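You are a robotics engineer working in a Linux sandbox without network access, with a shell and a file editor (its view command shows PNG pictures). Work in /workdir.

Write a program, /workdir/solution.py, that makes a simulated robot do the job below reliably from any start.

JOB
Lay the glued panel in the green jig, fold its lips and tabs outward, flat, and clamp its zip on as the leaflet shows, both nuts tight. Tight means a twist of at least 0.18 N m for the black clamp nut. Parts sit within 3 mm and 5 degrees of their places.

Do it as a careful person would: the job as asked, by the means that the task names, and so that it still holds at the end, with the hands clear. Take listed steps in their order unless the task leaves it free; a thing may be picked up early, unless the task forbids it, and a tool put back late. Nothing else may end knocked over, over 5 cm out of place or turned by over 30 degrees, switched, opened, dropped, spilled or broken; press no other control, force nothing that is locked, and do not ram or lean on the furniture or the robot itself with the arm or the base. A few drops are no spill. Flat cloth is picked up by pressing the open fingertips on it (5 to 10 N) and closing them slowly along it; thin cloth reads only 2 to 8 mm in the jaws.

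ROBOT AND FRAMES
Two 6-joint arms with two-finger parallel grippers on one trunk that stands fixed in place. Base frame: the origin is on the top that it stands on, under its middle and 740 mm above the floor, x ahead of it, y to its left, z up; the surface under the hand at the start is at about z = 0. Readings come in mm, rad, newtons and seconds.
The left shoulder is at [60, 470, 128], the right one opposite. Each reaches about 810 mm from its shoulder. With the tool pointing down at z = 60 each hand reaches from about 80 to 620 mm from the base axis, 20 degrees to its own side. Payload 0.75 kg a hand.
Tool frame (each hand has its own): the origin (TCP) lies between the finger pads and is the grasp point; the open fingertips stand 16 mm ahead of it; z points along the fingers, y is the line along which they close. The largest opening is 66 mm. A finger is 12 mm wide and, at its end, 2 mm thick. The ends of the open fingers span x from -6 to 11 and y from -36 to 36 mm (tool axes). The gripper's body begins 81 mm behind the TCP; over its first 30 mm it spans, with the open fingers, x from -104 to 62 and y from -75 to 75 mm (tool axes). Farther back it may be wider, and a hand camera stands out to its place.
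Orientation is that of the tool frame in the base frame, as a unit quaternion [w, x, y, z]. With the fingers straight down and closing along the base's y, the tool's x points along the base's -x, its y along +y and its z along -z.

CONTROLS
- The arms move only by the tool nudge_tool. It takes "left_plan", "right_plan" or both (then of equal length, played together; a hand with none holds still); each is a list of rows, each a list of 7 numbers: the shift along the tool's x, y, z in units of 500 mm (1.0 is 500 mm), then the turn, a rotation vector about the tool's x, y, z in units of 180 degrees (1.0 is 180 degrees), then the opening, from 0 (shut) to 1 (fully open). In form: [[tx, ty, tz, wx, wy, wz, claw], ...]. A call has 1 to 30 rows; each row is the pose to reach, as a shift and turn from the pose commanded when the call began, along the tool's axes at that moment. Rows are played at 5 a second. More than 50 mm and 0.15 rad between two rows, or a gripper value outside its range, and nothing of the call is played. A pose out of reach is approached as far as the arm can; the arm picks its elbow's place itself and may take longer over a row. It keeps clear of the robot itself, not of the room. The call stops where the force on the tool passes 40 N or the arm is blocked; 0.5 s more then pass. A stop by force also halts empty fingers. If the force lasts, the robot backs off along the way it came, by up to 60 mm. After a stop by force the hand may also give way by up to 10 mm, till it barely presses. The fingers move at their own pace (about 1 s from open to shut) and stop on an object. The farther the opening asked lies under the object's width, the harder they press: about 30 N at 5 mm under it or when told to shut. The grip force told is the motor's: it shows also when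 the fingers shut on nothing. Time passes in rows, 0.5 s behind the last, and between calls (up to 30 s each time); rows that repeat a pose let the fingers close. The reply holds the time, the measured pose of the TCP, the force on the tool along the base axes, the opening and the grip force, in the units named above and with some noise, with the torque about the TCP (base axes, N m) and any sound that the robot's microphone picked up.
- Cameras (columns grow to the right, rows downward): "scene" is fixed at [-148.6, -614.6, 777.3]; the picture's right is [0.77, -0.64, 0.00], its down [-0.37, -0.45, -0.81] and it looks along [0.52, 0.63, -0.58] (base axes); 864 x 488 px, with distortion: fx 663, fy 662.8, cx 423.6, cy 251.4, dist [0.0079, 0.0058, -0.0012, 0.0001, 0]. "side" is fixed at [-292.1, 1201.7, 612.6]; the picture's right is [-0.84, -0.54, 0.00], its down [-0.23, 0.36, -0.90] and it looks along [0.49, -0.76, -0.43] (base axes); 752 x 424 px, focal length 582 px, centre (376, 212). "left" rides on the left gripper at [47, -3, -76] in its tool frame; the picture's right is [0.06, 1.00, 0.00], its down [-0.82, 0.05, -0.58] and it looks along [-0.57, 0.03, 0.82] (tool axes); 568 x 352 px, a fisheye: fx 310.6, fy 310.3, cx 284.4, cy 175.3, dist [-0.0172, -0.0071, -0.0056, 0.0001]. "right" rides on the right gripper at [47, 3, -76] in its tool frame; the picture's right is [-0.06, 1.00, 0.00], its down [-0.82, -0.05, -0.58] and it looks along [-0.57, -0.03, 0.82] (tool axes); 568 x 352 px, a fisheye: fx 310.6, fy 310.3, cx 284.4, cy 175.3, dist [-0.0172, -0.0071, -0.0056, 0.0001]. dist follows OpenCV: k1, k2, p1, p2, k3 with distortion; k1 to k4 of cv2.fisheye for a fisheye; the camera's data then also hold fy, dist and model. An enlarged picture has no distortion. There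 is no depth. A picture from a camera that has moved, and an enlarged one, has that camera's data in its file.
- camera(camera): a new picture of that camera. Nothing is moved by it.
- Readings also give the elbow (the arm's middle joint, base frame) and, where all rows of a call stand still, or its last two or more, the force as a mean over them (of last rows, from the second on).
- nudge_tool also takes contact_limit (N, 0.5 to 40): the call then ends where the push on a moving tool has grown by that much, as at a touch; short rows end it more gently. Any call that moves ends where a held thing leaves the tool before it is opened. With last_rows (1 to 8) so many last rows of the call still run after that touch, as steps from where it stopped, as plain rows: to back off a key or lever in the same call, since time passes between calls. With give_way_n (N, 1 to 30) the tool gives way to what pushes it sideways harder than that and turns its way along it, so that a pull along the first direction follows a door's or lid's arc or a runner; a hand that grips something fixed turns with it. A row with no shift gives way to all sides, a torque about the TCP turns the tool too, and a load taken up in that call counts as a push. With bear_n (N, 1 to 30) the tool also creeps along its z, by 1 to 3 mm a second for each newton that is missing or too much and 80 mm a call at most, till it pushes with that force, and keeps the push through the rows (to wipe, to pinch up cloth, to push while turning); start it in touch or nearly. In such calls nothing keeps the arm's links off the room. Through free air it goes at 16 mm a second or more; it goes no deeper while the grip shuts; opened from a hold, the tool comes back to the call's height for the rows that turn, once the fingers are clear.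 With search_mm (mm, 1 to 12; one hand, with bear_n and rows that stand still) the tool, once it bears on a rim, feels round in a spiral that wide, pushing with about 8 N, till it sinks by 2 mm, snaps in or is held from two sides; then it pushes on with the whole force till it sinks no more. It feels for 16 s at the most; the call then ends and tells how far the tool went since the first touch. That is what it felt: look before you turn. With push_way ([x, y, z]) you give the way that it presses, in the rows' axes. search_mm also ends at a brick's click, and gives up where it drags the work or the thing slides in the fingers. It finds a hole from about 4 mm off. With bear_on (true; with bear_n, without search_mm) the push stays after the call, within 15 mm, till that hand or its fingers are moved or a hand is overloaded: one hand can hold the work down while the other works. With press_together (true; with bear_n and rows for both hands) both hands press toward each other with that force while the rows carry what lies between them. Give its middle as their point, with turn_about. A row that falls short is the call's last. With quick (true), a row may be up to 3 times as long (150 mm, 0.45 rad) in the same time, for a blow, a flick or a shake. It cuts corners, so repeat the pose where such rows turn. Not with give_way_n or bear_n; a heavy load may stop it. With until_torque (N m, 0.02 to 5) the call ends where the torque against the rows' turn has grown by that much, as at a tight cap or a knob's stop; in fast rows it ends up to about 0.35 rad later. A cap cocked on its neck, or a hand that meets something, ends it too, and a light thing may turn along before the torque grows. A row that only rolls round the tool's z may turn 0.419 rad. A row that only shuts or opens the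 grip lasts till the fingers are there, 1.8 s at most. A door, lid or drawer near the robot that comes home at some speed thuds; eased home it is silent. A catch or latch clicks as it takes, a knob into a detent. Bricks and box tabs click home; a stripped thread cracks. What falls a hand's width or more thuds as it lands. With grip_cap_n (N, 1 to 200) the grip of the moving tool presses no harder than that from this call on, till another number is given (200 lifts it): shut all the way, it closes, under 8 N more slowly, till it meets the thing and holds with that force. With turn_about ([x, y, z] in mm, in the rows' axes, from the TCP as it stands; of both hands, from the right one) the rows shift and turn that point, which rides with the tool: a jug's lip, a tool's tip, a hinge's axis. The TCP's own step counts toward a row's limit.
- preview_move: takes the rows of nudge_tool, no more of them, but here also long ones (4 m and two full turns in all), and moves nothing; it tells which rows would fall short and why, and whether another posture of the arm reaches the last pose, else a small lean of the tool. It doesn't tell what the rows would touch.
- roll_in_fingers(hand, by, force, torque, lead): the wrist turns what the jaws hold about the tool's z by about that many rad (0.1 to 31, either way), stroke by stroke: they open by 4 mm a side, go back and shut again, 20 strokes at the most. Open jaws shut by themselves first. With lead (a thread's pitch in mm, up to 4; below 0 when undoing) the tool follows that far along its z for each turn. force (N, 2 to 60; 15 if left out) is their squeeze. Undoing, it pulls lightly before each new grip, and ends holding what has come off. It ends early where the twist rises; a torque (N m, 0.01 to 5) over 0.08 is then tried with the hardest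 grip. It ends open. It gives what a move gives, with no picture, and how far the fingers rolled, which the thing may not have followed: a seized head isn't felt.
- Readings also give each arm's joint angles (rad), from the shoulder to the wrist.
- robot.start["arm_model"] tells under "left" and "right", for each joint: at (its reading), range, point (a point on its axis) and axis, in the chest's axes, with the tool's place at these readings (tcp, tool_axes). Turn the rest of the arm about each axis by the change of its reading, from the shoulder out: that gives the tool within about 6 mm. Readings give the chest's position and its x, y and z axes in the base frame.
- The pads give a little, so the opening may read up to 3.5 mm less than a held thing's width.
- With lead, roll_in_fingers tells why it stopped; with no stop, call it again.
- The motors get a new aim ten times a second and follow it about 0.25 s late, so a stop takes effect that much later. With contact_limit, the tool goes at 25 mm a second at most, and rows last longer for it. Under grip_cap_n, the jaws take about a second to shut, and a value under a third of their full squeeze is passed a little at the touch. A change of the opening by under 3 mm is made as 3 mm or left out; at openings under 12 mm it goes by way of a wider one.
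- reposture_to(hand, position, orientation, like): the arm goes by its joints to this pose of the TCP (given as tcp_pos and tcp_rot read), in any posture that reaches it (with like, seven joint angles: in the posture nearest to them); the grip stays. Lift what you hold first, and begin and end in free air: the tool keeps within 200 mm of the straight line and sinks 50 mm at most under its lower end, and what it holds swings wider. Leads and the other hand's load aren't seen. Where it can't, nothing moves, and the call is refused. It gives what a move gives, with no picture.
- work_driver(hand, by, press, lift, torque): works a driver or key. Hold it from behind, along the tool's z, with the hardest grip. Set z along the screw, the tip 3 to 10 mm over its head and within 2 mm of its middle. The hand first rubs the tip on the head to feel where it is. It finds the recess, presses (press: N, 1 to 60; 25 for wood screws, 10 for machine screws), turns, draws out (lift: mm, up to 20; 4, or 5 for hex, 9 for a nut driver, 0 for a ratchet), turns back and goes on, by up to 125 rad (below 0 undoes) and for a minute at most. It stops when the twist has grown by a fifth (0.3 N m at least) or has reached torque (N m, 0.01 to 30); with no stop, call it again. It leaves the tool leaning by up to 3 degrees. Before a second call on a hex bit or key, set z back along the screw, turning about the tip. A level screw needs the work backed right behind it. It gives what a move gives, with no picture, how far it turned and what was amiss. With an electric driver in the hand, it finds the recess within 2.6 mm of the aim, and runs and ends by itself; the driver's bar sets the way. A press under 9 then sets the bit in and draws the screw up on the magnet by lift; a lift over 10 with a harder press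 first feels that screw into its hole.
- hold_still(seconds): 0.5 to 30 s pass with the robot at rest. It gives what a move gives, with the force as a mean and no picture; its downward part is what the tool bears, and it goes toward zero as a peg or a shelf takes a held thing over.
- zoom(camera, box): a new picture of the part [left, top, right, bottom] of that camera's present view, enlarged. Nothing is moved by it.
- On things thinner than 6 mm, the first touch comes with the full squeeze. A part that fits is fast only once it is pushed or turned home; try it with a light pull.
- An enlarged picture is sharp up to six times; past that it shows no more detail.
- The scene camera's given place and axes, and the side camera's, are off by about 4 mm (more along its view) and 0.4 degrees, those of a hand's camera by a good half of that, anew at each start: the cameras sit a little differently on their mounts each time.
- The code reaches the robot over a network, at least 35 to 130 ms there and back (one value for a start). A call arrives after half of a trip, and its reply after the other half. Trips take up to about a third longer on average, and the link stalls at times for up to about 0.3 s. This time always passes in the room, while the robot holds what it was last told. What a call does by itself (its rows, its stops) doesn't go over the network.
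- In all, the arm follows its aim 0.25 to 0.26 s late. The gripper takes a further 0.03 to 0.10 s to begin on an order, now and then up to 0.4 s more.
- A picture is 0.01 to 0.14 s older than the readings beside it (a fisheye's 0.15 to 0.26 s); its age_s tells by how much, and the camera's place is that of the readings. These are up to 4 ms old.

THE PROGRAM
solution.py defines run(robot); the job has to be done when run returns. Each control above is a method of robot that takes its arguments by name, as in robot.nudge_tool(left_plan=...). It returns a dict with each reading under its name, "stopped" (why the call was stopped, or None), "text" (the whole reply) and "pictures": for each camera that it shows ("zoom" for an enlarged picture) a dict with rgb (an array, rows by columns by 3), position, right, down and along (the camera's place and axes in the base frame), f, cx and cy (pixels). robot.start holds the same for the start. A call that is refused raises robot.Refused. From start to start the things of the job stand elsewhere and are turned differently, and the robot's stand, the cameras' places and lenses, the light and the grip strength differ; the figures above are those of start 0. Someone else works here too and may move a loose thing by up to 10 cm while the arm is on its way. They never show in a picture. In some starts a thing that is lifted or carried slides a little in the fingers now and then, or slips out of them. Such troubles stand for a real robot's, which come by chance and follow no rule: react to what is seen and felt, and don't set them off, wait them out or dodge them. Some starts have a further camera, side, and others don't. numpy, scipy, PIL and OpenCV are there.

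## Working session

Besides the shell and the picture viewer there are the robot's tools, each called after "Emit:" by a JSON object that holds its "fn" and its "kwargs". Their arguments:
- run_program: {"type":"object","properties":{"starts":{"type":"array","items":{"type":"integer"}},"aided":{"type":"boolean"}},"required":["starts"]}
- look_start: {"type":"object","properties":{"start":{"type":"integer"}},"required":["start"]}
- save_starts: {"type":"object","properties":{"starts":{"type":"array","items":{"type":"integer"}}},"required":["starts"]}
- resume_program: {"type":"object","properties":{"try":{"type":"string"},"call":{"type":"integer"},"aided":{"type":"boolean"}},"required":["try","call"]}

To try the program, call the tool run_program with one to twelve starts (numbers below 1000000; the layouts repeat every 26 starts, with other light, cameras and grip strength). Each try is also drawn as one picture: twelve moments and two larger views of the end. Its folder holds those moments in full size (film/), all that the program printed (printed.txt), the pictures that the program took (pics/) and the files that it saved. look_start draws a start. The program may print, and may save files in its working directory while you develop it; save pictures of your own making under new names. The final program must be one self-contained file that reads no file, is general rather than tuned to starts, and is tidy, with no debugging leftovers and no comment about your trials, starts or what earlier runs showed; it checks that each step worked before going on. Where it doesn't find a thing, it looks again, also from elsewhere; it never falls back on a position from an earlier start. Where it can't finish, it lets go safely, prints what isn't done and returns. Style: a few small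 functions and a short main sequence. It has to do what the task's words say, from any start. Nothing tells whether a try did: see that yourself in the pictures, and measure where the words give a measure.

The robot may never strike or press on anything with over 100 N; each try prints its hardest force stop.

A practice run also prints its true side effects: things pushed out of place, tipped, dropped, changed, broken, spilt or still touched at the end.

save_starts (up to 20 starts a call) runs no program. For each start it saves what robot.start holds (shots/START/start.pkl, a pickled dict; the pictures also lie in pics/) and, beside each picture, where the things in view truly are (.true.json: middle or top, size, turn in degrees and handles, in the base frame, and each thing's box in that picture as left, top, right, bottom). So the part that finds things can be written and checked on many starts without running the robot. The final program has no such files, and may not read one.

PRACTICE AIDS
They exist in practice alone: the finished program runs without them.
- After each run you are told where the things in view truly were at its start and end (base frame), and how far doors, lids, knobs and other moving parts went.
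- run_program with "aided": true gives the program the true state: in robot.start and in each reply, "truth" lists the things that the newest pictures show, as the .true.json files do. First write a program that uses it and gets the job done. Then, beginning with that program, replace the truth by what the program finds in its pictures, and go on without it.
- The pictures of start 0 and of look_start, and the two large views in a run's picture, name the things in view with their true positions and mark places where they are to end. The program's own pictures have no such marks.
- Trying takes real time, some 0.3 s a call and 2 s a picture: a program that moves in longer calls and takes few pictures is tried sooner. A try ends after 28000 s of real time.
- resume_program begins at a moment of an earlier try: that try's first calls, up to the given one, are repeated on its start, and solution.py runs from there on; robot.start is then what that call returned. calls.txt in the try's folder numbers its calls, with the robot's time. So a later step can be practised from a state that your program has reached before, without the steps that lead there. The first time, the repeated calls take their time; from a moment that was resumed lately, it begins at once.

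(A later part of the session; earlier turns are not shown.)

```bash
cd /workdir && cat src/a_base.py src/b_models.py src/c_vision.py
```

```text
"""Zip window job: lay the panel in the jig, fold its flaps, stack zip, frame, pad and bar, tighten the nuts.

Lengths are mm, poses are 4x4 matrices.  Every thing has its own frame: z up from its underside, y along its length.
Models of the things are fitted to the edges in the pictures.  One Kalman filter holds their poses together with the
arms' joint offsets and the cameras' mounting errors, so each picture also calibrates the arm that took it.
"""
import cv2
import numpy as np
from scipy.spatial import ConvexHull
from scipy.spatial.transform import Rotation

inv = np.linalg.inv
norm = np.linalg.norm
rad = np.radians


class Failed(Exception):
    """A step can't be finished."""


# ---------------------------------------------------------------- geometry

def pose(rotation=None, position=(0, 0, 0)):
    T = np.eye(4)
    T[:3, 3] = position
    if rotation is not None:
        u, _, vt = np.linalg.svd(rotation)
        T[:3, :3] = u @ vt
    return T


def shift(x=0.0, y=0.0, z=0.0):
    return pose(None, (x, y, z))


def turn(axis, degrees):
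    return pose(Rotation.from_euler(axis, degrees, degrees=True).as_matrix())


def from_step(step):
    """Pose from a shift and a rotation vector."""
    T = shift(*step[:3])
    T[:3, :3] = cv2.Rodrigues(np.array(step[3:], float))[0]
    return T


def to_step(T):
    return np.r_[T[:3, 3], Rotation.from_matrix(T[:3, :3]).as_rotvec()]


def apply(T, points):
    return np.asarray(points, float) @ T[:3, :3].T + T[:3, 3]


def adjoint(T):
    R = T[:3, :3]
    return np.block([[R, np.cross(T[:3, 3], R.T).T], [np.zeros((3, 3)), R]])


def yaw_of(T):
    return np.degrees(np.arctan2(T[1, 0], T[0, 0]))


def tilt_of(T):
    return np.degrees(np.arccos(np.clip(abs(T[2, 2]), 0, 1)))


def wrap(degrees, period=360):
    return (degrees + period / 2) % period - period / 2


def level(T, z):
    """The pose laid flat at height z."""
    return shift(T[0, 3], T[1, 3], z) @ turn('z', yaw_of(T))


def between(A, B, part):
    return A @ from_step(part * to_step(inv(A) @ B))


def rectangle(half_x, half_y, x=0.0, y=0.0, radius=0.0):
    """Counter-clockwise outline, with rounded corners if a radius is given."""
    outline = []
    for k, (sx, sy) in enumerate([(1, 1), (-1, 1), (-1, -1), (1, -1)]):
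        for a in rad(90 * k + np.linspace(0, 90, 7 if radius else 1)):
            outline.append((x + sx * (half_x - radius) + radius * np.cos(a),
                            y + sy * (half_y - radius) + radius * np.sin(a)))
    return np.array(outline)


def circle(radius, x=0.0, y=0.0, corners=12):
    a = np.arange(corners) * 2 * np.pi / corners
    return np.c_[x + radius * np.cos(a), y + radius * np.sin(a)]


def lifted(outline, z):
    return np.c_[outline, np.full(len(outline), float(z))]


# ---------------------------------------------------------------- what the things look like

def ramp(value, low, high):
    return np.clip((value - low) / (high - low), 0, 1)


# How well a pixel fits a colour.  The arguments are logarithms relative to the table's colour:
# brightness, red over green, blue over green.
COLOURS = {
    'green': lambda l, r, b: ramp(-r, .10, .22) * ramp(-r - b, .08, .22) * ramp(-l, .05, .25),
    'red': lambda l, r, b: ramp(r, .38, .55) * ramp(r + b, .2, .4),
    'black': lambda l, r, b: ramp(-l, .65, .95) * (1 - ramp(abs(r), .14, .26)),
    'pale': lambda l, r, b: ramp(b - r, .03, .09) * ramp(l, -.6, -.4) * ramp(b, -.02, .03),
    'white': lambda l, r, b: ramp(l + 1.5 * b, .08, .22) * ramp(l, -.15, 0),
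    'metal': lambda l, r, b: ramp(b - r, .01, .06) * ramp(l, -.85, -.6) * ramp(r, -.2, -.12),
    'dark': lambda l, r, b: ramp(-l, .5, .8),
    'bright': lambda l, r, b: ramp(l, -1.0, -.7),
}


class Outline:
    """Edges of an upright prism, with a colour on their left.  Seen sides of a solid one count as that colour."""

    def __init__(self, corners, top, colour, bottom=None, closed=True, beyond=None, spacing=4.0):
        corners = np.array([(*corner, top)[:3] for corner in corners], float)
        self.bottom, self.colour, self.beyond = bottom, colour, beyond
        points, ways = [], []
        for a, b in list(zip(corners, np.roll(corners, -1, 0)))[:None if closed else -1]:
            count = max(1, int(norm(b - a) / spacing), min(12, int(norm(b - a) / 2.5)))
            points += [a + (b - a) * (k + .5) / count for k in range(count)]
            ways += [(b - a) / norm(b - a)] * count
        self.points, self.ways = np.array(points), np.array(ways)
        self.ends = abs(self.ways[:, 0]) > .7

    def seen_from(self, eye):
        points = self.points.copy()
        if self.bottom is not None:
            points[np.cross(eye - points, self.ways)[:, 2] > 0, 2] = self.bottom
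        return points


class Model:
    def __init__(self, name, colour, corners, height, outlines, hole=None):
        self.name, self.colour, self.corners, self.height = name, colour, np.array(corners), height
        self.outlines, self.hole = outlines, hole
        self.hull = ConvexHull(np.r_[lifted(corners, 0), lifted(corners, height)]).equations


JIG_TOP, REST_TOP, STUD_Y, STUD_TOP, BLOCK_TOP = 20.0, 14.0, 135.0, 53.4, 31.3
WINDOW_X, WINDOW_HALF_LENGTH, WINDOW_HALF_WIDTH = 30.5, 86.0, 6.5


def jig_model():
    corners = [(53.3, -155.5), (53.3, 155.5), (-114.3, 155.5), (-114.3, 40.5), (-70.3, 40.5), (-70.3, -40.5),
               (-114.3, -40.5), (-114.3, -155.5)]
    outlines = [Outline(corners, JIG_TOP - .5, 'green', 0, beyond='bright')]
    for s in (1, -1):
        block = s * np.array([(-22, 107), (-22, 149), (22, 149), (22, 107)])
        outlines.append(Outline(block, BLOCK_TOP, 'green', closed=False, beyond='bright'))
        outlines += [Outline(circle(4.85, x, s * 142)[::-1], JIG_TOP + .5, 'green', beyond='bright')
                     for x in (-100.5, 39.5)]
    return Model('jig', 'green', corners, JIG_TOP, outlines)


def strip_model(name, colour, half_x, half_y, height, solid, slot=None, holes=()):
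    corners = rectangle(half_x, half_y)
    outlines = [Outline(corners, height, colour, 0 if solid else None)] + [Outline(h[::-1], height, colour) for h in holes]
    return Model(name, colour.split()[0], corners, height, outlines, slot)


def panel_model():
    corners = rectangle(69.5, 105, radius=22)
    return Model('panel', 'pale', corners, 1.2, [Outline(corners, 1.2, 'pale')], rectangle(6.5, 86, WINDOW_X))


def nut_model():
    return Model('nut', 'black', circle(14), 15, [Outline(circle(13.8, corners=24), 15, 'black', 0)])


def fingertips_model():
    """The inner edges of the fully open fingers, in the tool's frame."""
    edge = np.array([(7.6, 33.1, 16), (-1.6, 33.1, 16), (-8.4, 34.9, -4)])
    outlines = [Outline(corners, 0, 'dark', closed=False, spacing=9) for corners in (edge, edge[::-1] * (1, -1, 1))]
    return Model('fingertips', 'dark', rectangle(5, 33), 16, outlines)


JIG, PANEL, NUT, FINGERTIPS = jig_model(), panel_model(), nut_model(), fingertips_model()
POCKET = Model('pocket', None, rectangle(18, 8, 0, 119), BLOCK_TOP, [])
SLOT = rectangle(5.8, 85)
ZIP = strip_model('zip', 'black', 15, 116, 1, True)
FRAME = strip_model('frame', 'white pale', 17, 98, 2, True, SLOT, [SLOT])
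PAD = strip_model('pad', 'red', 15, 116, 6, True, SLOT)
BAR = strip_model('bar', 'metal', 16, 149, 8, False, holes=[circle(3.5, 0, y) for y in (STUD_Y, -STUD_Y)])

# The finger on the tool's +y side, measured from the inner edge of its tip.
TIP_X, TIP_Z = 3.0, 16.0
FINGER = ConvexHull([(TIP_X + s * x, y, z) for s in (1, -1) for x, y, z in
                     [(5.2, 0, TIP_Z), (5.2, 1.5, TIP_Z), (29, 4, -46), (29, 22, -46), (32, 4, -54), (32, 23, -54),
                      (22, 5, -81), (22, 23, -81)]]).equations


# ---------------------------------------------------------------- pictures

class Picture:
    """One picture with its lens.  Camera axes: x right, y down, z along the view."""

    def __init__(self, data):
        self.lens = {k: v for k, v in data.items() if k != 'rgb'}
        self.told = pose(np.c_[data['right'], data['down'], data['along']], data['position'])
        self.rgb = cv2.GaussianBlur(np.asarray(data['rgb'], np.float32), (0, 0), .6)
        self.size = np.array(self.rgb.shape[1::-1])
        self.tones, self.maps = None, {}

    def project(self, points):
        lens, (x, y, z) = self.lens, np.moveaxis(points, -1, 0)
        k, r = lens.get('dist', np.zeros(5)), np.maximum(np.hypot(x, y), 1e-9)
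        if lens.get('model') == 'fisheye':
            t = np.minimum(np.arctan2(r, z), 1.4)
            s = t * (1 + k[0] * t ** 2 + k[1] * t ** 4 + k[2] * t ** 6 + k[3] * t ** 8) / r
            a, b = x * s, y * s
        else:
            a, b = x / np.maximum(z, .2 * r), y / np.maximum(z, .2 * r)
            r2 = np.minimum(a * a + b * b, 1)
            s = 1 + k[0] * r2 + k[1] * r2 ** 2 + k[4] * r2 ** 3
            a, b = (a * s + 2 * k[2] * a * b + k[3] * (r2 + 2 * a * a),
                    b * s + 2 * k[3] * a * b + k[2] * (r2 + 2 * b * b))
        return np.stack([lens['cx'] + lens['f'] * a, lens['cy'] + lens.get('fy', lens['f']) * b], -1)

    def rays(self, pixels):
        """Approximate directions of view."""
        a, b = np.moveaxis((pixels - (self.lens['cx'], self.lens['cy'])) / self.lens['f'], -1, 0)
        if self.lens.get('model') != 'fisheye':
            return np.stack([a, b, np.ones_like(a)], -1)
        r, k = np.maximum(np.hypot(a, b), 1e-9), self.lens['dist']
        t = r / (1 + k[0] * r ** 2 + k[1] * r ** 4 + k[2] * r ** 6)
        return np.stack([a * np.sin(t) / r, b * np.sin(t) / r, np.cos(t)], -1)

    @staticmethod
    def sample(image, pixels):
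        pixels = pixels.astype(np.float32)
        return cv2.remap(image, pixels[..., 0], pixels[..., 1], cv2.INTER_LINEAR)

    def table_colour(self):
        """The commonest bright colour on the table's plane."""
        grid = np.mgrid[100:560:8, -350:520:8, 0:1].reshape(3, -1).T
        pixels = self.project(apply(inv(self.told), grid))
        colours = self.sample(self.rgb, pixels[None, ((pixels > 1) & (pixels < self.size - 2)).all(1)])[0] + 1
        colours = colours[colours.mean(1) > .7 * np.percentile(colours.mean(1), 85)]
        hues = np.log(colours[:, [0, 2]] / colours[:, [1]])
        near = norm(hues[:, None] - hues[None, ::3], axis=2) < .03
        return np.median(colours[::3][near[near.sum(1).argmax()]], 0)

    def balance(self, table):
        scaled = (self.rgb + 6) / (table + 6).astype(np.float32)
        red, green, blue = np.moveaxis(np.log(scaled), -1, 0)
        self.tones = (np.log(scaled.mean(2)), red - green, blue - green)

    def colour(self, name):
        if name not in self.maps:
            self.maps[name] = COLOURS[name](*self.tones).astype(np.float32)
        return self.maps[name]

    def clear_of(self, solids, margin=1.5):
        """1 where none of the solids (pose in camera axes, hull planes) is in view."""
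        grid = np.stack(np.meshgrid(np.arange(1.5, self.size[0], 4), np.arange(1.5, self.size[1], 4)), -1)
        rays, clear = self.rays(grid), np.ones(grid.shape[:2], np.float32)
        for T, planes in solids:
            rate = rays @ (T[:3, :3] @ planes[:, :3].T)
            reach = -(planes[:, :3] @ inv(T)[:3, 3] + planes[:, 3] - margin) / np.where(rate == 0, 1e-9, rate)
            clear[np.where(rate < 0, reach, 0).max(-1) < np.where(rate >= 0, reach, np.inf).min(-1)] = 0
        return cv2.resize(cv2.erode(clear, None), tuple(self.size), interpolation=cv2.INTER_NEAREST)

    def find_edges(self, outline, pixels, normals, reach, clear):
        """Along each normal, the strongest edge with the outline's colour on its inner side only."""
        steps = np.arange(-np.ceil(reach.max()) - 3, np.ceil(reach.max()) + 3.1, .5)
        lines = pixels[:, None] + steps[:, None] * normals[:, None]
        along = (normals[:, ::-1] * (1, -1))[:, None]

        def profile(image):
            return sum(self.sample(image, lines + k * along) for k in (-1, 0, 1)) / 3

        rgb, free = profile(self.rgb), profile(clear) > .99
        colours = np.array([profile(self.colour(name)) for name in outline.colour.split()])
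        slope = norm(rgb[:, 7:-5] - rgb[:, 5:-7], axis=2)
        contrast = (colours[..., 1:-11] - colours[..., 11:-1]).max(0)
        score = slope * np.clip(contrast - .3, 0, .5) * 2 * free[:, :-12] * free[:, 12:]
        if outline.beyond:
            score *= profile(self.colour(outline.beyond))[:, 11:-1]
        steps = steps[6:-6]
        score *= (slope >= np.roll(slope, 1, 1)) & (slope >= np.roll(slope, -1, 1)) & (abs(steps) <= reach[:, None])
        score *= np.exp(-.5 * (steps / reach[:, None]) ** 2)
        i, j = np.arange(len(score)), score[:, 1:-1].argmax(1) + 1
        before, peak, after = slope[i, j - 1], slope[i, j], slope[i, j + 1]
        offsets = steps[j] + np.clip(.25 * (before - after) / (before - 2 * peak + after - 1e-6), -.25, .25)
        middle = len(steps) // 2
        return offsets, score[i, j] > 2.5, free[:, middle] & free[:, middle + 12]


# ---------------------------------------------------------------- what the robot believes

class Belief:
    """Joint covariance of the small errors of everything that is estimated; each part owns a block of it.

    The first entry is the swell: by how many pixels blur moves a thing's edges outward in the picture at hand."""

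    def __init__(self):
        self.parts, self.cov = [], np.zeros((1, 1))

    def add(self, part, spread):
        start = len(self.cov)
        self.cov = np.pad(self.cov, (0, len(spread)))
        part.block = np.arange(start, len(self.cov))
        self.parts.append(part)
        self.loosen(part.block, spread)

    def loosen(self, block, spread, keep=0.0):
        """Keep only a share of what is known about a block."""
        self.cov[block, :] *= keep
        self.cov[:, block] *= keep
        self.cov[block, block] += (1 - keep ** 2) * np.square(spread)

    def correct(self, step):
        for part in self.parts:
            part.correct(step[part.block])

    def gain(self, rates, noise):
        return self.cov @ rates.T @ inv(rates @ self.cov @ rates.T + np.diag(np.square(noise)))

    def observe(self, indices, values, noise):
        """Learn that some of the errors have these values, unless that is most unlikely."""
        if values @ np.linalg.solve(self.cov[np.ix_(indices, indices)] + np.diag(np.square(noise)), values) > 20:
            return False
        gain = self.gain(np.eye(len(self.cov))[indices], noise)
        self.cov = self.cov - gain @ self.cov[indices]
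        self.correct(gain @ values)
        return True


class Thing:
    """A thing's pose: in the base frame, or in the tool frame of the hand that holds it."""

    def __init__(self, belief, model):
        self.belief, self.model, self.name = belief, model, model.name
        self.local, self.holder, self.known = np.eye(4), None, False
        belief.add(self, np.zeros(6))

    @property
    def pose(self):
        return self.holder.tool() @ self.local if self.holder else self.local

    @property
    def solid(self):
        return self.pose, self.model.hull

    def put(self, local, spread, holder=None):
        """Spread: mm along its x, y, z, then degrees about them."""
        self.local, self.holder, self.known = local, holder, True
        self.belief.loosen(self.block, np.r_[spread[:3], rad(spread[3:])])

    def correct(self, step):
        self.local = self.local @ from_step(step)

    def reverse(self):
        """It lies the other way round."""
        self.local, signs = self.local @ turn('z', 180), np.ones(len(self.belief.cov))
        signs[self.block] = (-1, -1, 1, -1, -1, 1)
        self.belief.cov = self.belief.cov * np.outer(signs, signs)

    def doubt(self, spread):
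        """It may have moved by about so much."""
        self.belief.cov[self.block, self.block] += np.square(np.r_[spread[:3], rad(spread[3:])])

    def rests_at(self, z):
        """Whether it seems to lie flat at this height; if so, take it that it does."""
        step = to_step(inv(self.local) @ level(self.local, z))[2:5]
        return self.belief.observe(self.block[2:5], step, [.2, rad(.1), rad(.2)])


class Camera:
    """A fixed camera; its mounting error is estimated."""

    def __init__(self, robot, belief, name):
        self.robot, self.belief, self.name = robot, belief, name
        self.mount, self.table = np.eye(4), Picture(robot.start['pictures'][name]).table_colour()
        belief.add(self, self.first_spread())

    def first_spread(self):
        return np.r_[4, 4, 7, rad([.4, .4, .4])]

    def correct(self, step):
        self.mount = self.mount @ from_step(step)

    def take(self):
        picture = Picture(self.robot.camera(camera=self.name)['pictures'][self.name])
        picture.balance(self.table)
        return picture

    def eye(self, picture):
        return picture.told @ self.mount

    def blockers(self):
        return []

    def sensitivity(self, picture, thing):
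        """How the errors move a thing in the camera's axes."""
        rates = np.zeros((6, len(self.belief.cov)))
        rates[:, self.block[:6]] = -np.eye(6)
        rates[:, thing.block] = adjoint(inv(self.eye(picture)) @ thing.pose)
        return rates


def clear_view(camera, picture, solids):
    eye = inv(camera.eye(picture))
    return picture.clear_of([(eye @ T, planes) for T, planes in solids])


def match_edges(camera, picture, thing, clear, cov, widest):
    """The thing's edges as found in the picture: rates, offsets from the model (px), and which are found, in view, ends."""
    T, rates = inv(camera.eye(picture)) @ thing.pose, camera.sensitivity(picture, thing)
    matches = []
    for outline in thing.model.outlines:
        points = apply(T, outline.seen_from(inv(T)[:3, 3]))
        pixels = picture.project(points)
        slopes = np.stack([picture.project(points + .1 * e) - pixels for e in np.eye(3)], -1) / .1
        ways = np.einsum('nij,nj->ni', slopes, outline.ways @ T[:3, :3].T)
        normals = ways[:, ::-1] * (-1, 1) / (norm(ways, axis=1, keepdims=True) + 1e-9)
        inside = ((pixels > -widest) & (pixels < picture.size + widest)).all(1) & (points[:, 2] > 10)
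        if inside.any():
            pull = np.einsum('ni,nij->nj', normals, slopes)[inside]
            rows = np.c_[pull, np.cross(points[inside], pull)] @ rates
            rows[:, 0] = 1
            reach = np.clip(3 * np.sqrt(abs(((rows @ cov) * rows).sum(1))) + .4 * widest, 2.5, widest)
            edges = picture.find_edges(outline, pixels[inside], normals[inside], reach, clear)
            matches.append((rows, *edges, outline.ends[inside]))
    if not matches:
        return np.zeros((0, len(cov))), np.zeros(0), *np.zeros((3, 0), bool)
    return [np.concatenate(column) for column in zip(*matches)]


def fit(camera, picture, thing, covers=(), first_step=None, least=.45, widest=30):
    """Update the belief so that the thing's model lies on the picture's edges; undone unless it fits.

    The thing may be hidden by the fingers and by the covers."""
    belief = camera.belief
    belief.loosen([0], [.3])
    total = np.zeros(len(belief.cov)) if first_step is None else first_step.copy()
    belief.correct(total)
    clear = clear_view(camera, picture, list(covers) + camera.blockers() * (thing.model is not FINGERTIPS))
    for reach in [r for r in (30, 22, 16, 11, 8, 6, 4, 3, 2.5, 2.5) if r <= widest]:
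        rows, offsets, found, shown, ends = match_edges(camera, picture, thing, clear, belief.cov, reach)
        offsets, step = offsets - total[0], np.zeros(len(total))
        for scale in (reach / 2, reach / 4, reach / 5):
            weights = found / (1 + ((offsets - rows @ step) / scale) ** 2) / max(reach / 3, 1) ** 2
            system = np.eye(len(total)) + belief.cov @ (rows.T * weights) @ rows
            step = np.linalg.solve(system, belief.cov @ (rows.T * weights) @ (offsets + rows @ total)) - total
        belief.correct(step)
        total += step
    surprise = total @ np.linalg.solve(belief.cov + 1e-10 * np.eye(len(total)), total)
    hits = found & (abs(offsets - rows @ step) < 1)
    camera.report = f'{surprise:.1f} {hits.sum()}/{shown.sum()} e{hits[ends].sum()}/{shown[ends].sum()} s{total[0]:.2f}'  #DEV
    if surprise > 60 or hits.sum() < max(8, least * shown.sum()) or hits[ends].sum() < .3 * shown[ends].sum() - 1.5:
        belief.correct(-total)
        return False
    cov = np.linalg.solve(system, belief.cov)
    belief.cov = (cov + cov.T) / 2
    return True


def candidates(camera, picture, model, z, centre, radius, yaws, count=3):
    """Poses at height z, within a radius of a centre, at which the picture shows the model's colour and outline."""
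    cell = 1.0 if model is NUT else 2.5
    half = int((abs(model.corners).max() * 1.3 + 14) / cell)
    span = np.arange(-int(radius / cell) - half, int(radius / cell) + half + 1) * cell
    xs, ys = np.meshgrid(centre[0] + span, centre[1] + span)
    eye = inv(camera.eye(picture))
    pixels = picture.project(apply(eye, np.stack([xs, ys, np.full_like(xs, z + model.height * .6)], -1)))
    clear = picture.sample(clear_view(camera, picture, camera.blockers()), pixels)
    votes = (2 * picture.sample(picture.colour(model.colour), pixels) - 1) * clear
    best, best_yaw = np.full(xs.shape, -9.0), np.zeros(xs.shape)
    for yaw in yaws:
        body = np.zeros((2 * half + 1,) * 2, np.uint8)
        for outline, value in ((model.corners, 1), (model.hole, 0)):
            if outline is not None:
                corners = (apply(turn('z', yaw), lifted(outline, 0))[:, :2] / cell + half) * 16
                cv2.fillPoly(body, [corners.astype(np.int32)], value, shift=4)
        grown = cv2.dilate(body, cv2.getStructuringElement(cv2.MORPH_ELLIPSE, (2 * int(12 / cell) + 1,) * 2)) - body
        score = cv2.filter2D(votes, -1, body / body.sum() - grown / grown.sum(), borderType=cv2.BORDER_CONSTANT) / 2
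        best_yaw[score > best] = yaw
        best = np.maximum(best, score)
    best[np.hypot(xs - centre[0], ys - centre[1]) > radius] = -9
    poses = []
    while len(poses) < count and best.max() > .25:
        k = np.unravel_index(best.argmax(), best.shape)
        poses.append(shift(xs[k], ys[k], z) @ turn('z', best_yaw[k]))
        camera.scores = ([] if len(poses) == 1 else camera.scores) + [round(float(best[k]), 2)]  #DEV
        best[np.hypot(xs - xs[k], ys - ys[k]) < 26] = -9
    return poses


def step_to_see(camera, picture, thing, seen):
    """The likeliest correction of the belief that makes the thing appear at the pose where it is seen."""
    rates = (adjoint(inv(thing.pose) @ camera.eye(picture)) @ camera.sensitivity(picture, thing))[[0, 1, 5]]
    return camera.belief.gain(rates, [1, 1, rad(1)]) @ to_step(inv(thing.pose) @ seen)[[0, 1, 5]]


def look_up(camera, picture, image, points):
    """The image's values at a grid of points (base frame); not a number where they are hidden."""
    pixels = picture.project(apply(inv(camera.eye(picture)), points))
    values = picture.sample(image, pixels)
    values[picture.sample(clear_view(camera, picture, camera.blockers()), pixels) < .99] = np.nan
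    return values
```

```bash
cd /workdir && cat src/d_arm.py
```

```text
# ---------------------------------------------------------------- arms

DOWN = turn('y', 180)
JOINTS = [0, 1, 3, 4, 5, 6]                           # the readings' third joint doesn't exist on these arms
LOOSE = rad([.05, .08, .1, .1, .15, .1])              # part of the joints' error that changes with the posture
MAX_OPENING = 66.0
WRIST, ARM_LENGTH = 200.0, 606.0                      # from the wrist to the TCP, and from the shoulder to the wrist
SAFE_HEIGHT = 85.0                                    # fingertips at this height pass over everything on the table


class Arm(Camera):
    """An arm with its hand camera.  Poses are those of the true tool, with the joints' offsets taken into account."""

    def __init__(self, robot, belief, name):
        super().__init__(robot, belief, name)
        model = robot.start['arm_model'][name]
        self.axes = np.array(model['axis'])[JOINTS]
        self.axes /= norm(self.axes, axis=1, keepdims=True)
        self.pivots = np.array(model['point'])[JOINTS] + robot.start['chest position']
        self.home = np.array(model['at'])[JOINTS]
        self.home_tool = pose(np.array(model['tool_axes']).T, np.add(model['tcp'], robot.start['chest position']))
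        self.limits = np.array(model['range'])[JOINTS]
        self.offsets, self.loose = np.zeros(6), np.zeros(6)
        self.bias = np.zeros(6)
        self.opening = MAX_OPENING
        self.read(robot.start)
        self.command, self.pictured = self.joints, self.joints
        self.on_tool = inv(self.forward(self.joints)[0]) @ Picture(robot.start['pictures'][name]).told
        self.tips = Thing(belief, FINGERTIPS)

    def first_spread(self):
        return np.r_[2, 2, 3, rad([.25] * 3), rad([1.5, 1.2, 1.2, 2.5, 2, 2.5]), LOOSE]

    def correct(self, step):
        super().correct(step[:6])
        self.offsets, self.loose = self.offsets + step[6:12], self.loose + step[12:]

    def forward(self, joints):
        """The tool's pose and each joint's twist in the base frame."""
        T, twists = np.eye(4), []
        for axis, pivot, angle in zip(self.axes, self.pivots, joints - self.home):
            way = T[:3, :3] @ axis
            twists.append(np.r_[np.cross(apply(T, pivot), way), way])
            T = T @ shift(*pivot) @ from_step(np.r_[0, 0, 0, axis * angle]) @ shift(*-pivot)
        return T @ self.home_tool, np.array(twists).T

    def inverse(self, target, joints):
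        for _ in range(40):
            T, twists = self.forward(joints)
            step = np.linalg.solve(adjoint(inv(T)) @ twists, to_step(inv(T) @ target))
            joints = joints + step * min(1, .3 / (abs(step).max() + 1e-12))
            if abs(step).max() < 1e-4:
                return joints
        return None

    def read(self, reply):
        """The joint angles are told coarsely; the tool's pose refines them."""
        w, x, y, z = reply[self.name + '_tcp_rot']
        told = pose(Rotation.from_quat([x, y, z, w]).as_matrix(), reply[self.name + '_tcp_pos'])
        joints = np.array(reply[self.name + '_joint angles'])[JOINTS]
        T, twists = self.forward(joints)
        weights = np.r_[[rad(.5)] * 3, [1] * 3]
        rows = weights[:, None] * (adjoint(inv(T)) @ twists)
        self.joints = joints + np.linalg.solve(rows.T @ rows + np.eye(6), rows.T @ (weights * to_step(inv(T) @ told)))
        self.width = reply[self.name + '_gripper_width']
        self.force = np.array(reply[self.name + '_contact_force'])
        self.reply = reply

    def error(self):
        return self.offsets + self.loose

    def tool(self):
        return self.forward(self.joints + self.error())[0]

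    def take(self):
        keep = np.exp(-norm(self.joints - self.pictured) / .3 - .05)
        self.belief.loosen(self.block[12:], LOOSE, keep)
        self.loose, self.pictured = self.loose * keep, self.joints
        picture = super().take()
        if not self.tips.known and self.width > MAX_OPENING - .3:
            self.tips.put(np.eye(4), [.4, .15, .2, .2, .4, .2], self)
            self.tips.known = fit(self, picture, self.tips, least=.7)
            note('tips', self.name, self.report, self.tips.known, st(self.mount), st(self.tips.local))  #DEV
        return picture

    def eye(self, picture):
        return self.tool() @ self.on_tool @ self.mount

    def blockers(self):
        return [(self.tool() @ np.diag([1, s, 1, 1]) @ shift(y=self.width / 2), FINGER) for s in (1, -1)]

    def sensitivity(self, picture, thing):
        rates = super().sensitivity(picture, thing)
        if thing.holder is not self:
            twists = adjoint(inv(self.eye(picture))) @ self.forward(self.joints + self.error())[1]
            rates[:, self.block[6:]] = -np.c_[twists, twists]
        return rates

    def plan(self, targets, pace=40.0, start=None):
        """Joint readings along straight lines through the targets, one for each row; None if out of reach."""
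        joints = (self.joints if start is None else start) + self.error()
        T, path = self.forward(joints)[0], []
        for target in targets:
            step = to_step(inv(T) @ target)
            count = int(np.ceil(max(norm(step[:3]) / pace, norm(step[3:]) / min(.11, pace / 100), 1e-6)))
            for k in range(1, count + 1):
                joints = self.inverse(between(T, target, k / count), joints)
                if joints is None or not self.allows(joints - self.error()):
                    return None
                path.append(joints - self.error())
            T = target
        return path

    def allows(self, joints, margin=.03):
        return (joints > self.limits[:, 0] + margin).all() and (joints < self.limits[:, 1] - margin).all()

    def azimuth(self, T):
        x, y, _ = apply(T, (0, 0, -WRIST)) - self.pivots[1]
        return np.degrees(np.arctan2(y, x))

    def reaches(self, T, bend=16.0):
        """Whether the tool gets to this pose in the usual posture, with the elbow bent by at least so many degrees."""
        if norm(apply(T, (0, 0, -WRIST)) - self.pivots[1]) > ARM_LENGTH * np.cos(rad(bend) / 2):
            return False
        joints = self.inverse(T, np.array([rad(self.azimuth(T)) * self.axes[0, 2], .2, 1.7, 0, 1.25, 0]))
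        return joints is not None and joints[4] > .3 and self.allows(joints - self.error(), .12)

    def raised(self, T):
        """The pose lifted to the safe height, and drawn toward the shoulder as far as the arm needs it."""
        T = shift(z=max(0, SAFE_HEIGHT - apply(T, (0, 0, TIP_Z))[2])) @ T
        out = apply(T, (0, 0, -WRIST)) - self.pivots[1]
        spare = np.sqrt(max((ARM_LENGTH - 6) ** 2 - out[2] ** 2, 1)) - norm(out[:2])
        return shift(*out[:2] / norm(out[:2]) * min(spare, 0)) @ T

    def travel(self, target, opening=None, pace=40.0):
        """Go up, across and down, turning the way round that the wrist allows."""
        ends = [self.raised(self.tool()), self.raised(target)]
        first, last = [self.azimuth(T) + wrap(yaw_of(T @ DOWN) - self.azimuth(T)) for T in ends]
        unturned = turn('z', first - last) @ ends[1]
        count, way = int(abs(last - first) / 18) + 1, []
        for part in np.linspace(0, 1, count + 1):
            T = turn('z', part * (last - first)) @ between(ends[0], unturned, part)
            T[:3, 3] = ends[0][:3, 3] + part * (ends[1][:3, 3] - ends[0][:3, 3])
            way.append(self.raised(T))
        self.move(*way, target, pace=pace, opening=opening)

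    def friction(self, joints):
        """The command that holds these angles without strain, and how far each joint trails it either way."""
        reach = norm((self.forward(joints)[0][:3, 3] - self.pivots[0])[:2])
        return joints + self.bias - rad([0, .003 * reach - .6, 0, 0, 0, 0]), rad([.13, .5 + .0012 * reach, .42, .17, .22, .2])

    def send(self, commands, opening=None, **options):
        """Play rows of joint commands.  False if the call was stopped."""
        self.opening = self.opening if opening is None else opening
        claw = float(np.clip(self.opening / MAX_OPENING, 0, 1))
        aims = [self.forward(self.command)[0]]
        for command in commands:
            last, T = aims[-1], self.forward(command)[0]
            step = to_step(inv(last) @ T)
            count = int(max(norm(step[:3]) / 48, norm(step[3:]) / .145)) + 1
            aims += [between(last, T, k / count) for k in range(1, count + 1)]
        for k in range(0, len(aims) - 1, 30):
            rows = [to_step(inv(aims[k]) @ T) / (500, 500, 500, np.pi, np.pi, np.pi) for T in aims[k + 1:k + 31]]
            self.read(self.robot.nudge_tool(**{self.name + '_plan': [[*row.tolist(), claw] for row in rows]}, **options))
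            if self.reply['stopped']:
                self.command = self.joints
                return False
        self.command = commands[-1]
        return True

    def follow(self, path, opening=None, free=True, **options):
        """Go through joint readings, leading each joint by its friction.  In free air, learn from where it ends."""
        start, commands = self.joints, []
        lead = self.command - self.friction(start)[0]
        for last, joints in zip([start] + path, path):
            middle, play = self.friction(joints)
            lead = np.clip(lead + (joints - last) * play / rad(.04), -play, play)
            commands.append(middle + lead)
        done = self.send(commands + [commands[-1], commands[-1], middle] * free, opening, **options)
        if done and free:
            self.bias += (joints - self.joints) * (abs(lead) >= play) * (.8 if norm(joints - start) > .1 else .4)
        return done

    def move(self, *targets, pace=40.0, opening=None, free=True):
        path = self.plan(targets, pace)
        if path is None:
            raise Failed(f"the {self.name} hand can't reach its place")
        if not self.follow(path, opening, free):
            raise Failed(f'the {self.name} hand was stopped: {self.reply["stopped"]}')

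    def settle(self, target, within=.5, levers=(40, 40, 120), tries=6):
        """Bring the fingertips to the target.  Joints stick and jump, so small errors are left to the wrist."""
        weights = np.r_[1, 1, .4, levers]
        for _ in range(tries):
            T, twists = self.forward(self.joints + self.error())
            tip = inv(T @ shift(z=TIP_Z))
            miss, rates = to_step(tip @ target @ shift(z=TIP_Z)), adjoint(tip) @ twists
            if norm(weights * miss) < within:
                break
            used = (abs(np.linalg.solve(rates, miss)) > rad(.2)) | (np.arange(6) > 2)
            step = np.zeros(6)
            step[used] = np.linalg.lstsq(weights[:, None] * rates[:, used], weights * miss, rcond=None)[0]
            step[abs(step) < rad(.05)] = 0
            if not step.any() or not self.follow([self.joints + step]):
                break

    def grip(self, opening, rows=4, **options):
        self.send([self.command] * rows, opening, **options)
```

```bash
cd /workdir && cat src/e_find.py
```

```text
# ---------------------------------------------------------------- finding things

TABLE_MIDDLE, TABLE_RADIUS = (330, 150), 480
SEEN_SPREAD = [15, 15, 6, 3, 2, 5]


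class Bench:
    """The cameras, the arms and the things, with all that is believed about them."""

    def __init__(self, robot):
        self.robot, self.belief = robot, Belief()
        self.scene = Camera(robot, self.belief, 'scene')
        self.left, self.right = Arm(robot, self.belief, 'left'), Arm(robot, self.belief, 'right')
        self.jig, self.panel, self.zip, self.frame, self.pad, self.bar, *self.nuts = [
            Thing(self.belief, model) for model in (JIG, PANEL, ZIP, FRAME, PAD, BAR, NUT, NUT)]
        self.stack = []

    def park(self, arm):
        place = fingertips(shift(*arm.pivots[0][:2]), x=230, z=190)
        if norm(arm.tool()[:3, 3] - place[:3, 3]) > 40:
            arm.travel(place, MAX_OPENING)

    def use(self, arm):
        """The other arm gets out of the way."""
        self.park(self.left if arm is self.right else self.right)
        return arm

    def over_jig(self, point):
        x, y, _ = apply(inv(self.jig.pose), point)
        return cv2.pointPolygonTest(JIG.corners.astype(np.float32), (x, y), False) > 0

    def fit_jig(self, arm, picture, thing=None, **options):
        covers = [part.solid for part in self.stack + [thing] if part]
        seen = fit(arm, picture, self.jig, covers, **options)
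        note('jig', arm.report)  #DEV
        return seen

    def fit_thing(self, camera, picture, thing, **options):
        """The black zip's ends can't be told from the shadows in the pockets."""
        shadows = [(self.jig.pose @ turn('z', yaw), POCKET.hull) for yaw in (0, 180) if thing.model is ZIP]
        return fit(camera, picture, thing, [] if thing.holder else shadows, **options)

    def arm_for(self, point):
        return self.use(self.left if point[1] > -25 or norm((point - self.left.pivots[0])[:2]) < 560 else self.right)


def fingertips(T, x=0.0, y=0.0, z=0.0, yaw=0.0, lean=0.0):
    """The tool's pose with its fingertips at a point of T.  At yaw 0 the camera looks toward x, and the wrist leans so."""
    return T @ shift(x, y, z) @ turn('z', yaw) @ turn('y', lean) @ DOWN @ shift(-TIP_X, 0, -TIP_Z)


def go_to_view(arm, T, height, yaws):
    """Look at the origin of T from above, leaning toward the shoulder where it is far."""
    way = np.degrees(np.arctan2(*(T[:3, 3] - arm.pivots[0])[1::-1]))
    for lean in range(0, 61, 10):
        for yaw in sorted(yaws, key=lambda yaw: abs(wrap(yaw_of(T) + yaw - way))):
            leaning = shift(*T[:3, 3]) @ turn('z', way) @ turn('y', -lean)
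            view = fingertips(leaning, z=height, yaw=yaw_of(T) + yaw - way)
            if arm.reaches(view, 25):
                return arm.travel(view, MAX_OPENING)
    raise Failed('a thing lies too far away')


def lookouts(bench):
    """Cameras that show the table from one place after another."""
    for arm in (bench.right, bench.left):
        bench.park(arm)
    yield bench.scene
    for x, y in [(330, 130), (470, 360), (300, 470), (150, 290), (480, 540), (300, -130), (170, -90), (450, -170)]:
        arm = bench.arm_for(np.array([x, y, 0]))
        go_to_view(arm, shift(x, y), 210, [0])
        yield arm


def sightings(camera, picture, thing, z, centre, radius):
    """Poses at which the thing's outline may be in the picture, the best first."""
    model = thing.model
    yaws = {JIG: range(-45, 46, 5), PANEL: range(-180, 180, 6), NUT: [0]}.get(model, range(-90, 90, 5))
    return candidates(camera, picture, model, z, centre, radius, yaws, 6 if model is NUT else 3)


def recognise(bench, camera, picture, thing, T):
    """Fit the thing to the picture, beginning at the pose T."""
    if thing.model is NUT and any(n.known and n is not thing and norm((n.pose - T)[:2, 3]) < 24 for n in bench.nuts):
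        return False
    spread = {JIG: [15, 15, .1, .02, .02, 4], NUT: [15, 15, 5, .1, .1, .1]}.get(thing.model, SEEN_SPREAD)
    thing.put(T, spread)
    thing.known = bench.fit_thing(camera, picture, thing, least=.7 if thing.model is NUT else .5,
                                  widest=8 if camera is bench.scene else 22)
    note('recognise', thing.name, camera.name, camera.report, thing.known, st(thing.local))  #DEV
    return thing.known


def slider_end(arm, picture, zip_):
    """1 or -1 for the end of the zip that has the slider, which is wider than the teeth; 0 if it can't be told."""
    widths = []
    for side in (1, -1):
        points = [[(x, side * y, 3) for x in np.arange(-11, 11.1, .5)] for y in range(73, 81)]
        across = look_up(arm, picture, picture.rgb, apply(zip_.pose, points)).mean(0)
        contrast = np.maximum(norm(across - np.median(across[np.r_[:6, -6:0]], 0), axis=1) - 2, 0)
        widths.append(.5 * contrast.sum() / max(contrast.max(), 6))
    note('slider', widths)  #DEV
    return int(np.sign(widths[0] - widths[1])) if abs(widths[0] - widths[1]) > 1.8 else 0


def examine(bench, thing):
    """Measure the pose of a thing from close above the place where it is thought to be."""
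    for _ in range(3):
        expected = level(thing.pose, thing.pose[2, 3])
        arm = bench.arm_for(expected[:3, 3])
        if thing.model is NUT:
            go_to_view(arm, expected, 110, range(0, 360, 30))
        else:
            go_to_view(arm, expected, 140, [0, 180])
        picture = arm.take()
        bench.fit_jig(arm, picture, thing, widest=11)
        found = any(recognise(bench, arm, picture, thing, T)
                    for T in sightings(arm, picture, thing, expected[2, 3], expected[:2, 3], 120))
        show(arm, picture, [bench.jig, thing], 'examine_' + thing.name)  #DEV
        if not found:
            break
        moved = to_step(inv(expected) @ thing.pose)
        if norm(moved[:2]) < 25 and abs(wrap(np.degrees(moved[5]), 180)) < 25:
            if not bench.over_jig(thing.pose[:3, 3]) and not thing.rests_at(REST_TOP):
                thing.rests_at(0)
            if thing.model is not ZIP:
                return True
            end = slider_end(arm, picture, thing)
            if end < 0:
                thing.reverse()
            if end:
                return True
    thing.known = False
    return False


def look_aslant(bench, thing):
    """A second view of a thing in the jig, which tells how high its ends lie."""
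    arm = bench.use(bench.left)
    arm.travel(fingertips(bench.jig.pose @ shift(0, 0, JIG_TOP) @ turn('y', -25), x=15, z=125), MAX_OPENING)
    picture = arm.take()
    bench.fit_jig(arm, picture, thing, widest=11)
    seen = bench.fit_thing(arm, picture, thing, widest=16)
    note('aslant', thing.name, arm.report, seen)  #DEV
    show(arm, picture, [bench.jig, thing], 'aslant_' + thing.name)  #DEV
    return seen


def locate(bench, thing):
    """Find a thing: where it was, else wherever a camera shows its like."""
    if thing.known and examine(bench, thing):
        return
    tried = []
    for camera in lookouts(bench):
        picture = camera.take()
        seen = sightings(camera, picture, thing, 0 if thing.model is NUT else REST_TOP, TABLE_MIDDLE, TABLE_RADIUS)
        for T in [thing.pose for T in seen if recognise(bench, camera, picture, thing, T)]:
            if all(norm((T - other)[:2, 3]) > 60 for other in tried):
                tried.append(T)
                thing.put(T, SEEN_SPREAD)
                if examine(bench, thing):
                    return
    raise Failed(f'the {thing.name} was not found')


def calibrate(bench, arm, views):
    """Learn the arm's offsets from pictures of the jig."""
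    jig, good = bench.jig, 0
    bench.use(arm)
    for x, y, height, yaw in views:
        go_to_view(arm, jig.pose @ shift(x, y), height, [yaw, yaw + 180])
        picture = arm.take()
        seen = candidates(arm, picture, JIG, 0, jig.pose[:2, 3], 40, yaw_of(jig.pose) + np.arange(-8, 9, 1.5), 1)
        steps = [step_to_see(arm, picture, jig, T) for T in seen if not good] + [None]
        good += any(bench.fit_jig(arm, picture, first_step=step) for step in steps)
        note('calibrate', arm.name, arm.report, good, st(jig.local), np.degrees(arm.offsets), st(arm.mount))  #DEV
        show(arm, picture, [jig], 'calibrate')  #DEV
    if good < 2:
        raise Failed(f"the {arm.name} hand's camera doesn't make out the jig")


def survey(bench):
    """Find the jig and calibrate both arms on it."""
    for camera in lookouts(bench):
        picture = camera.take()
        if any(recognise(bench, camera, picture, bench.jig, T)
               for T in sightings(camera, picture, bench.jig, 0, TABLE_MIDDLE, TABLE_RADIUS)):
            break
    else:
        raise Failed('the jig was not found')
    calibrate(bench, bench.left, [(-110, 0, 210, 0), (-70, -10, 130, 45), (-80, 0, 110, -30), (-60, 70, 150, -90),
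                                  (-20, -90, 90, -90)])
    calibrate(bench, bench.right, [(-60, -100, 200, 90), (-40, -120, 120, 45), (-20, -110, 100, 135), (0, -90, 90, -70)])
```

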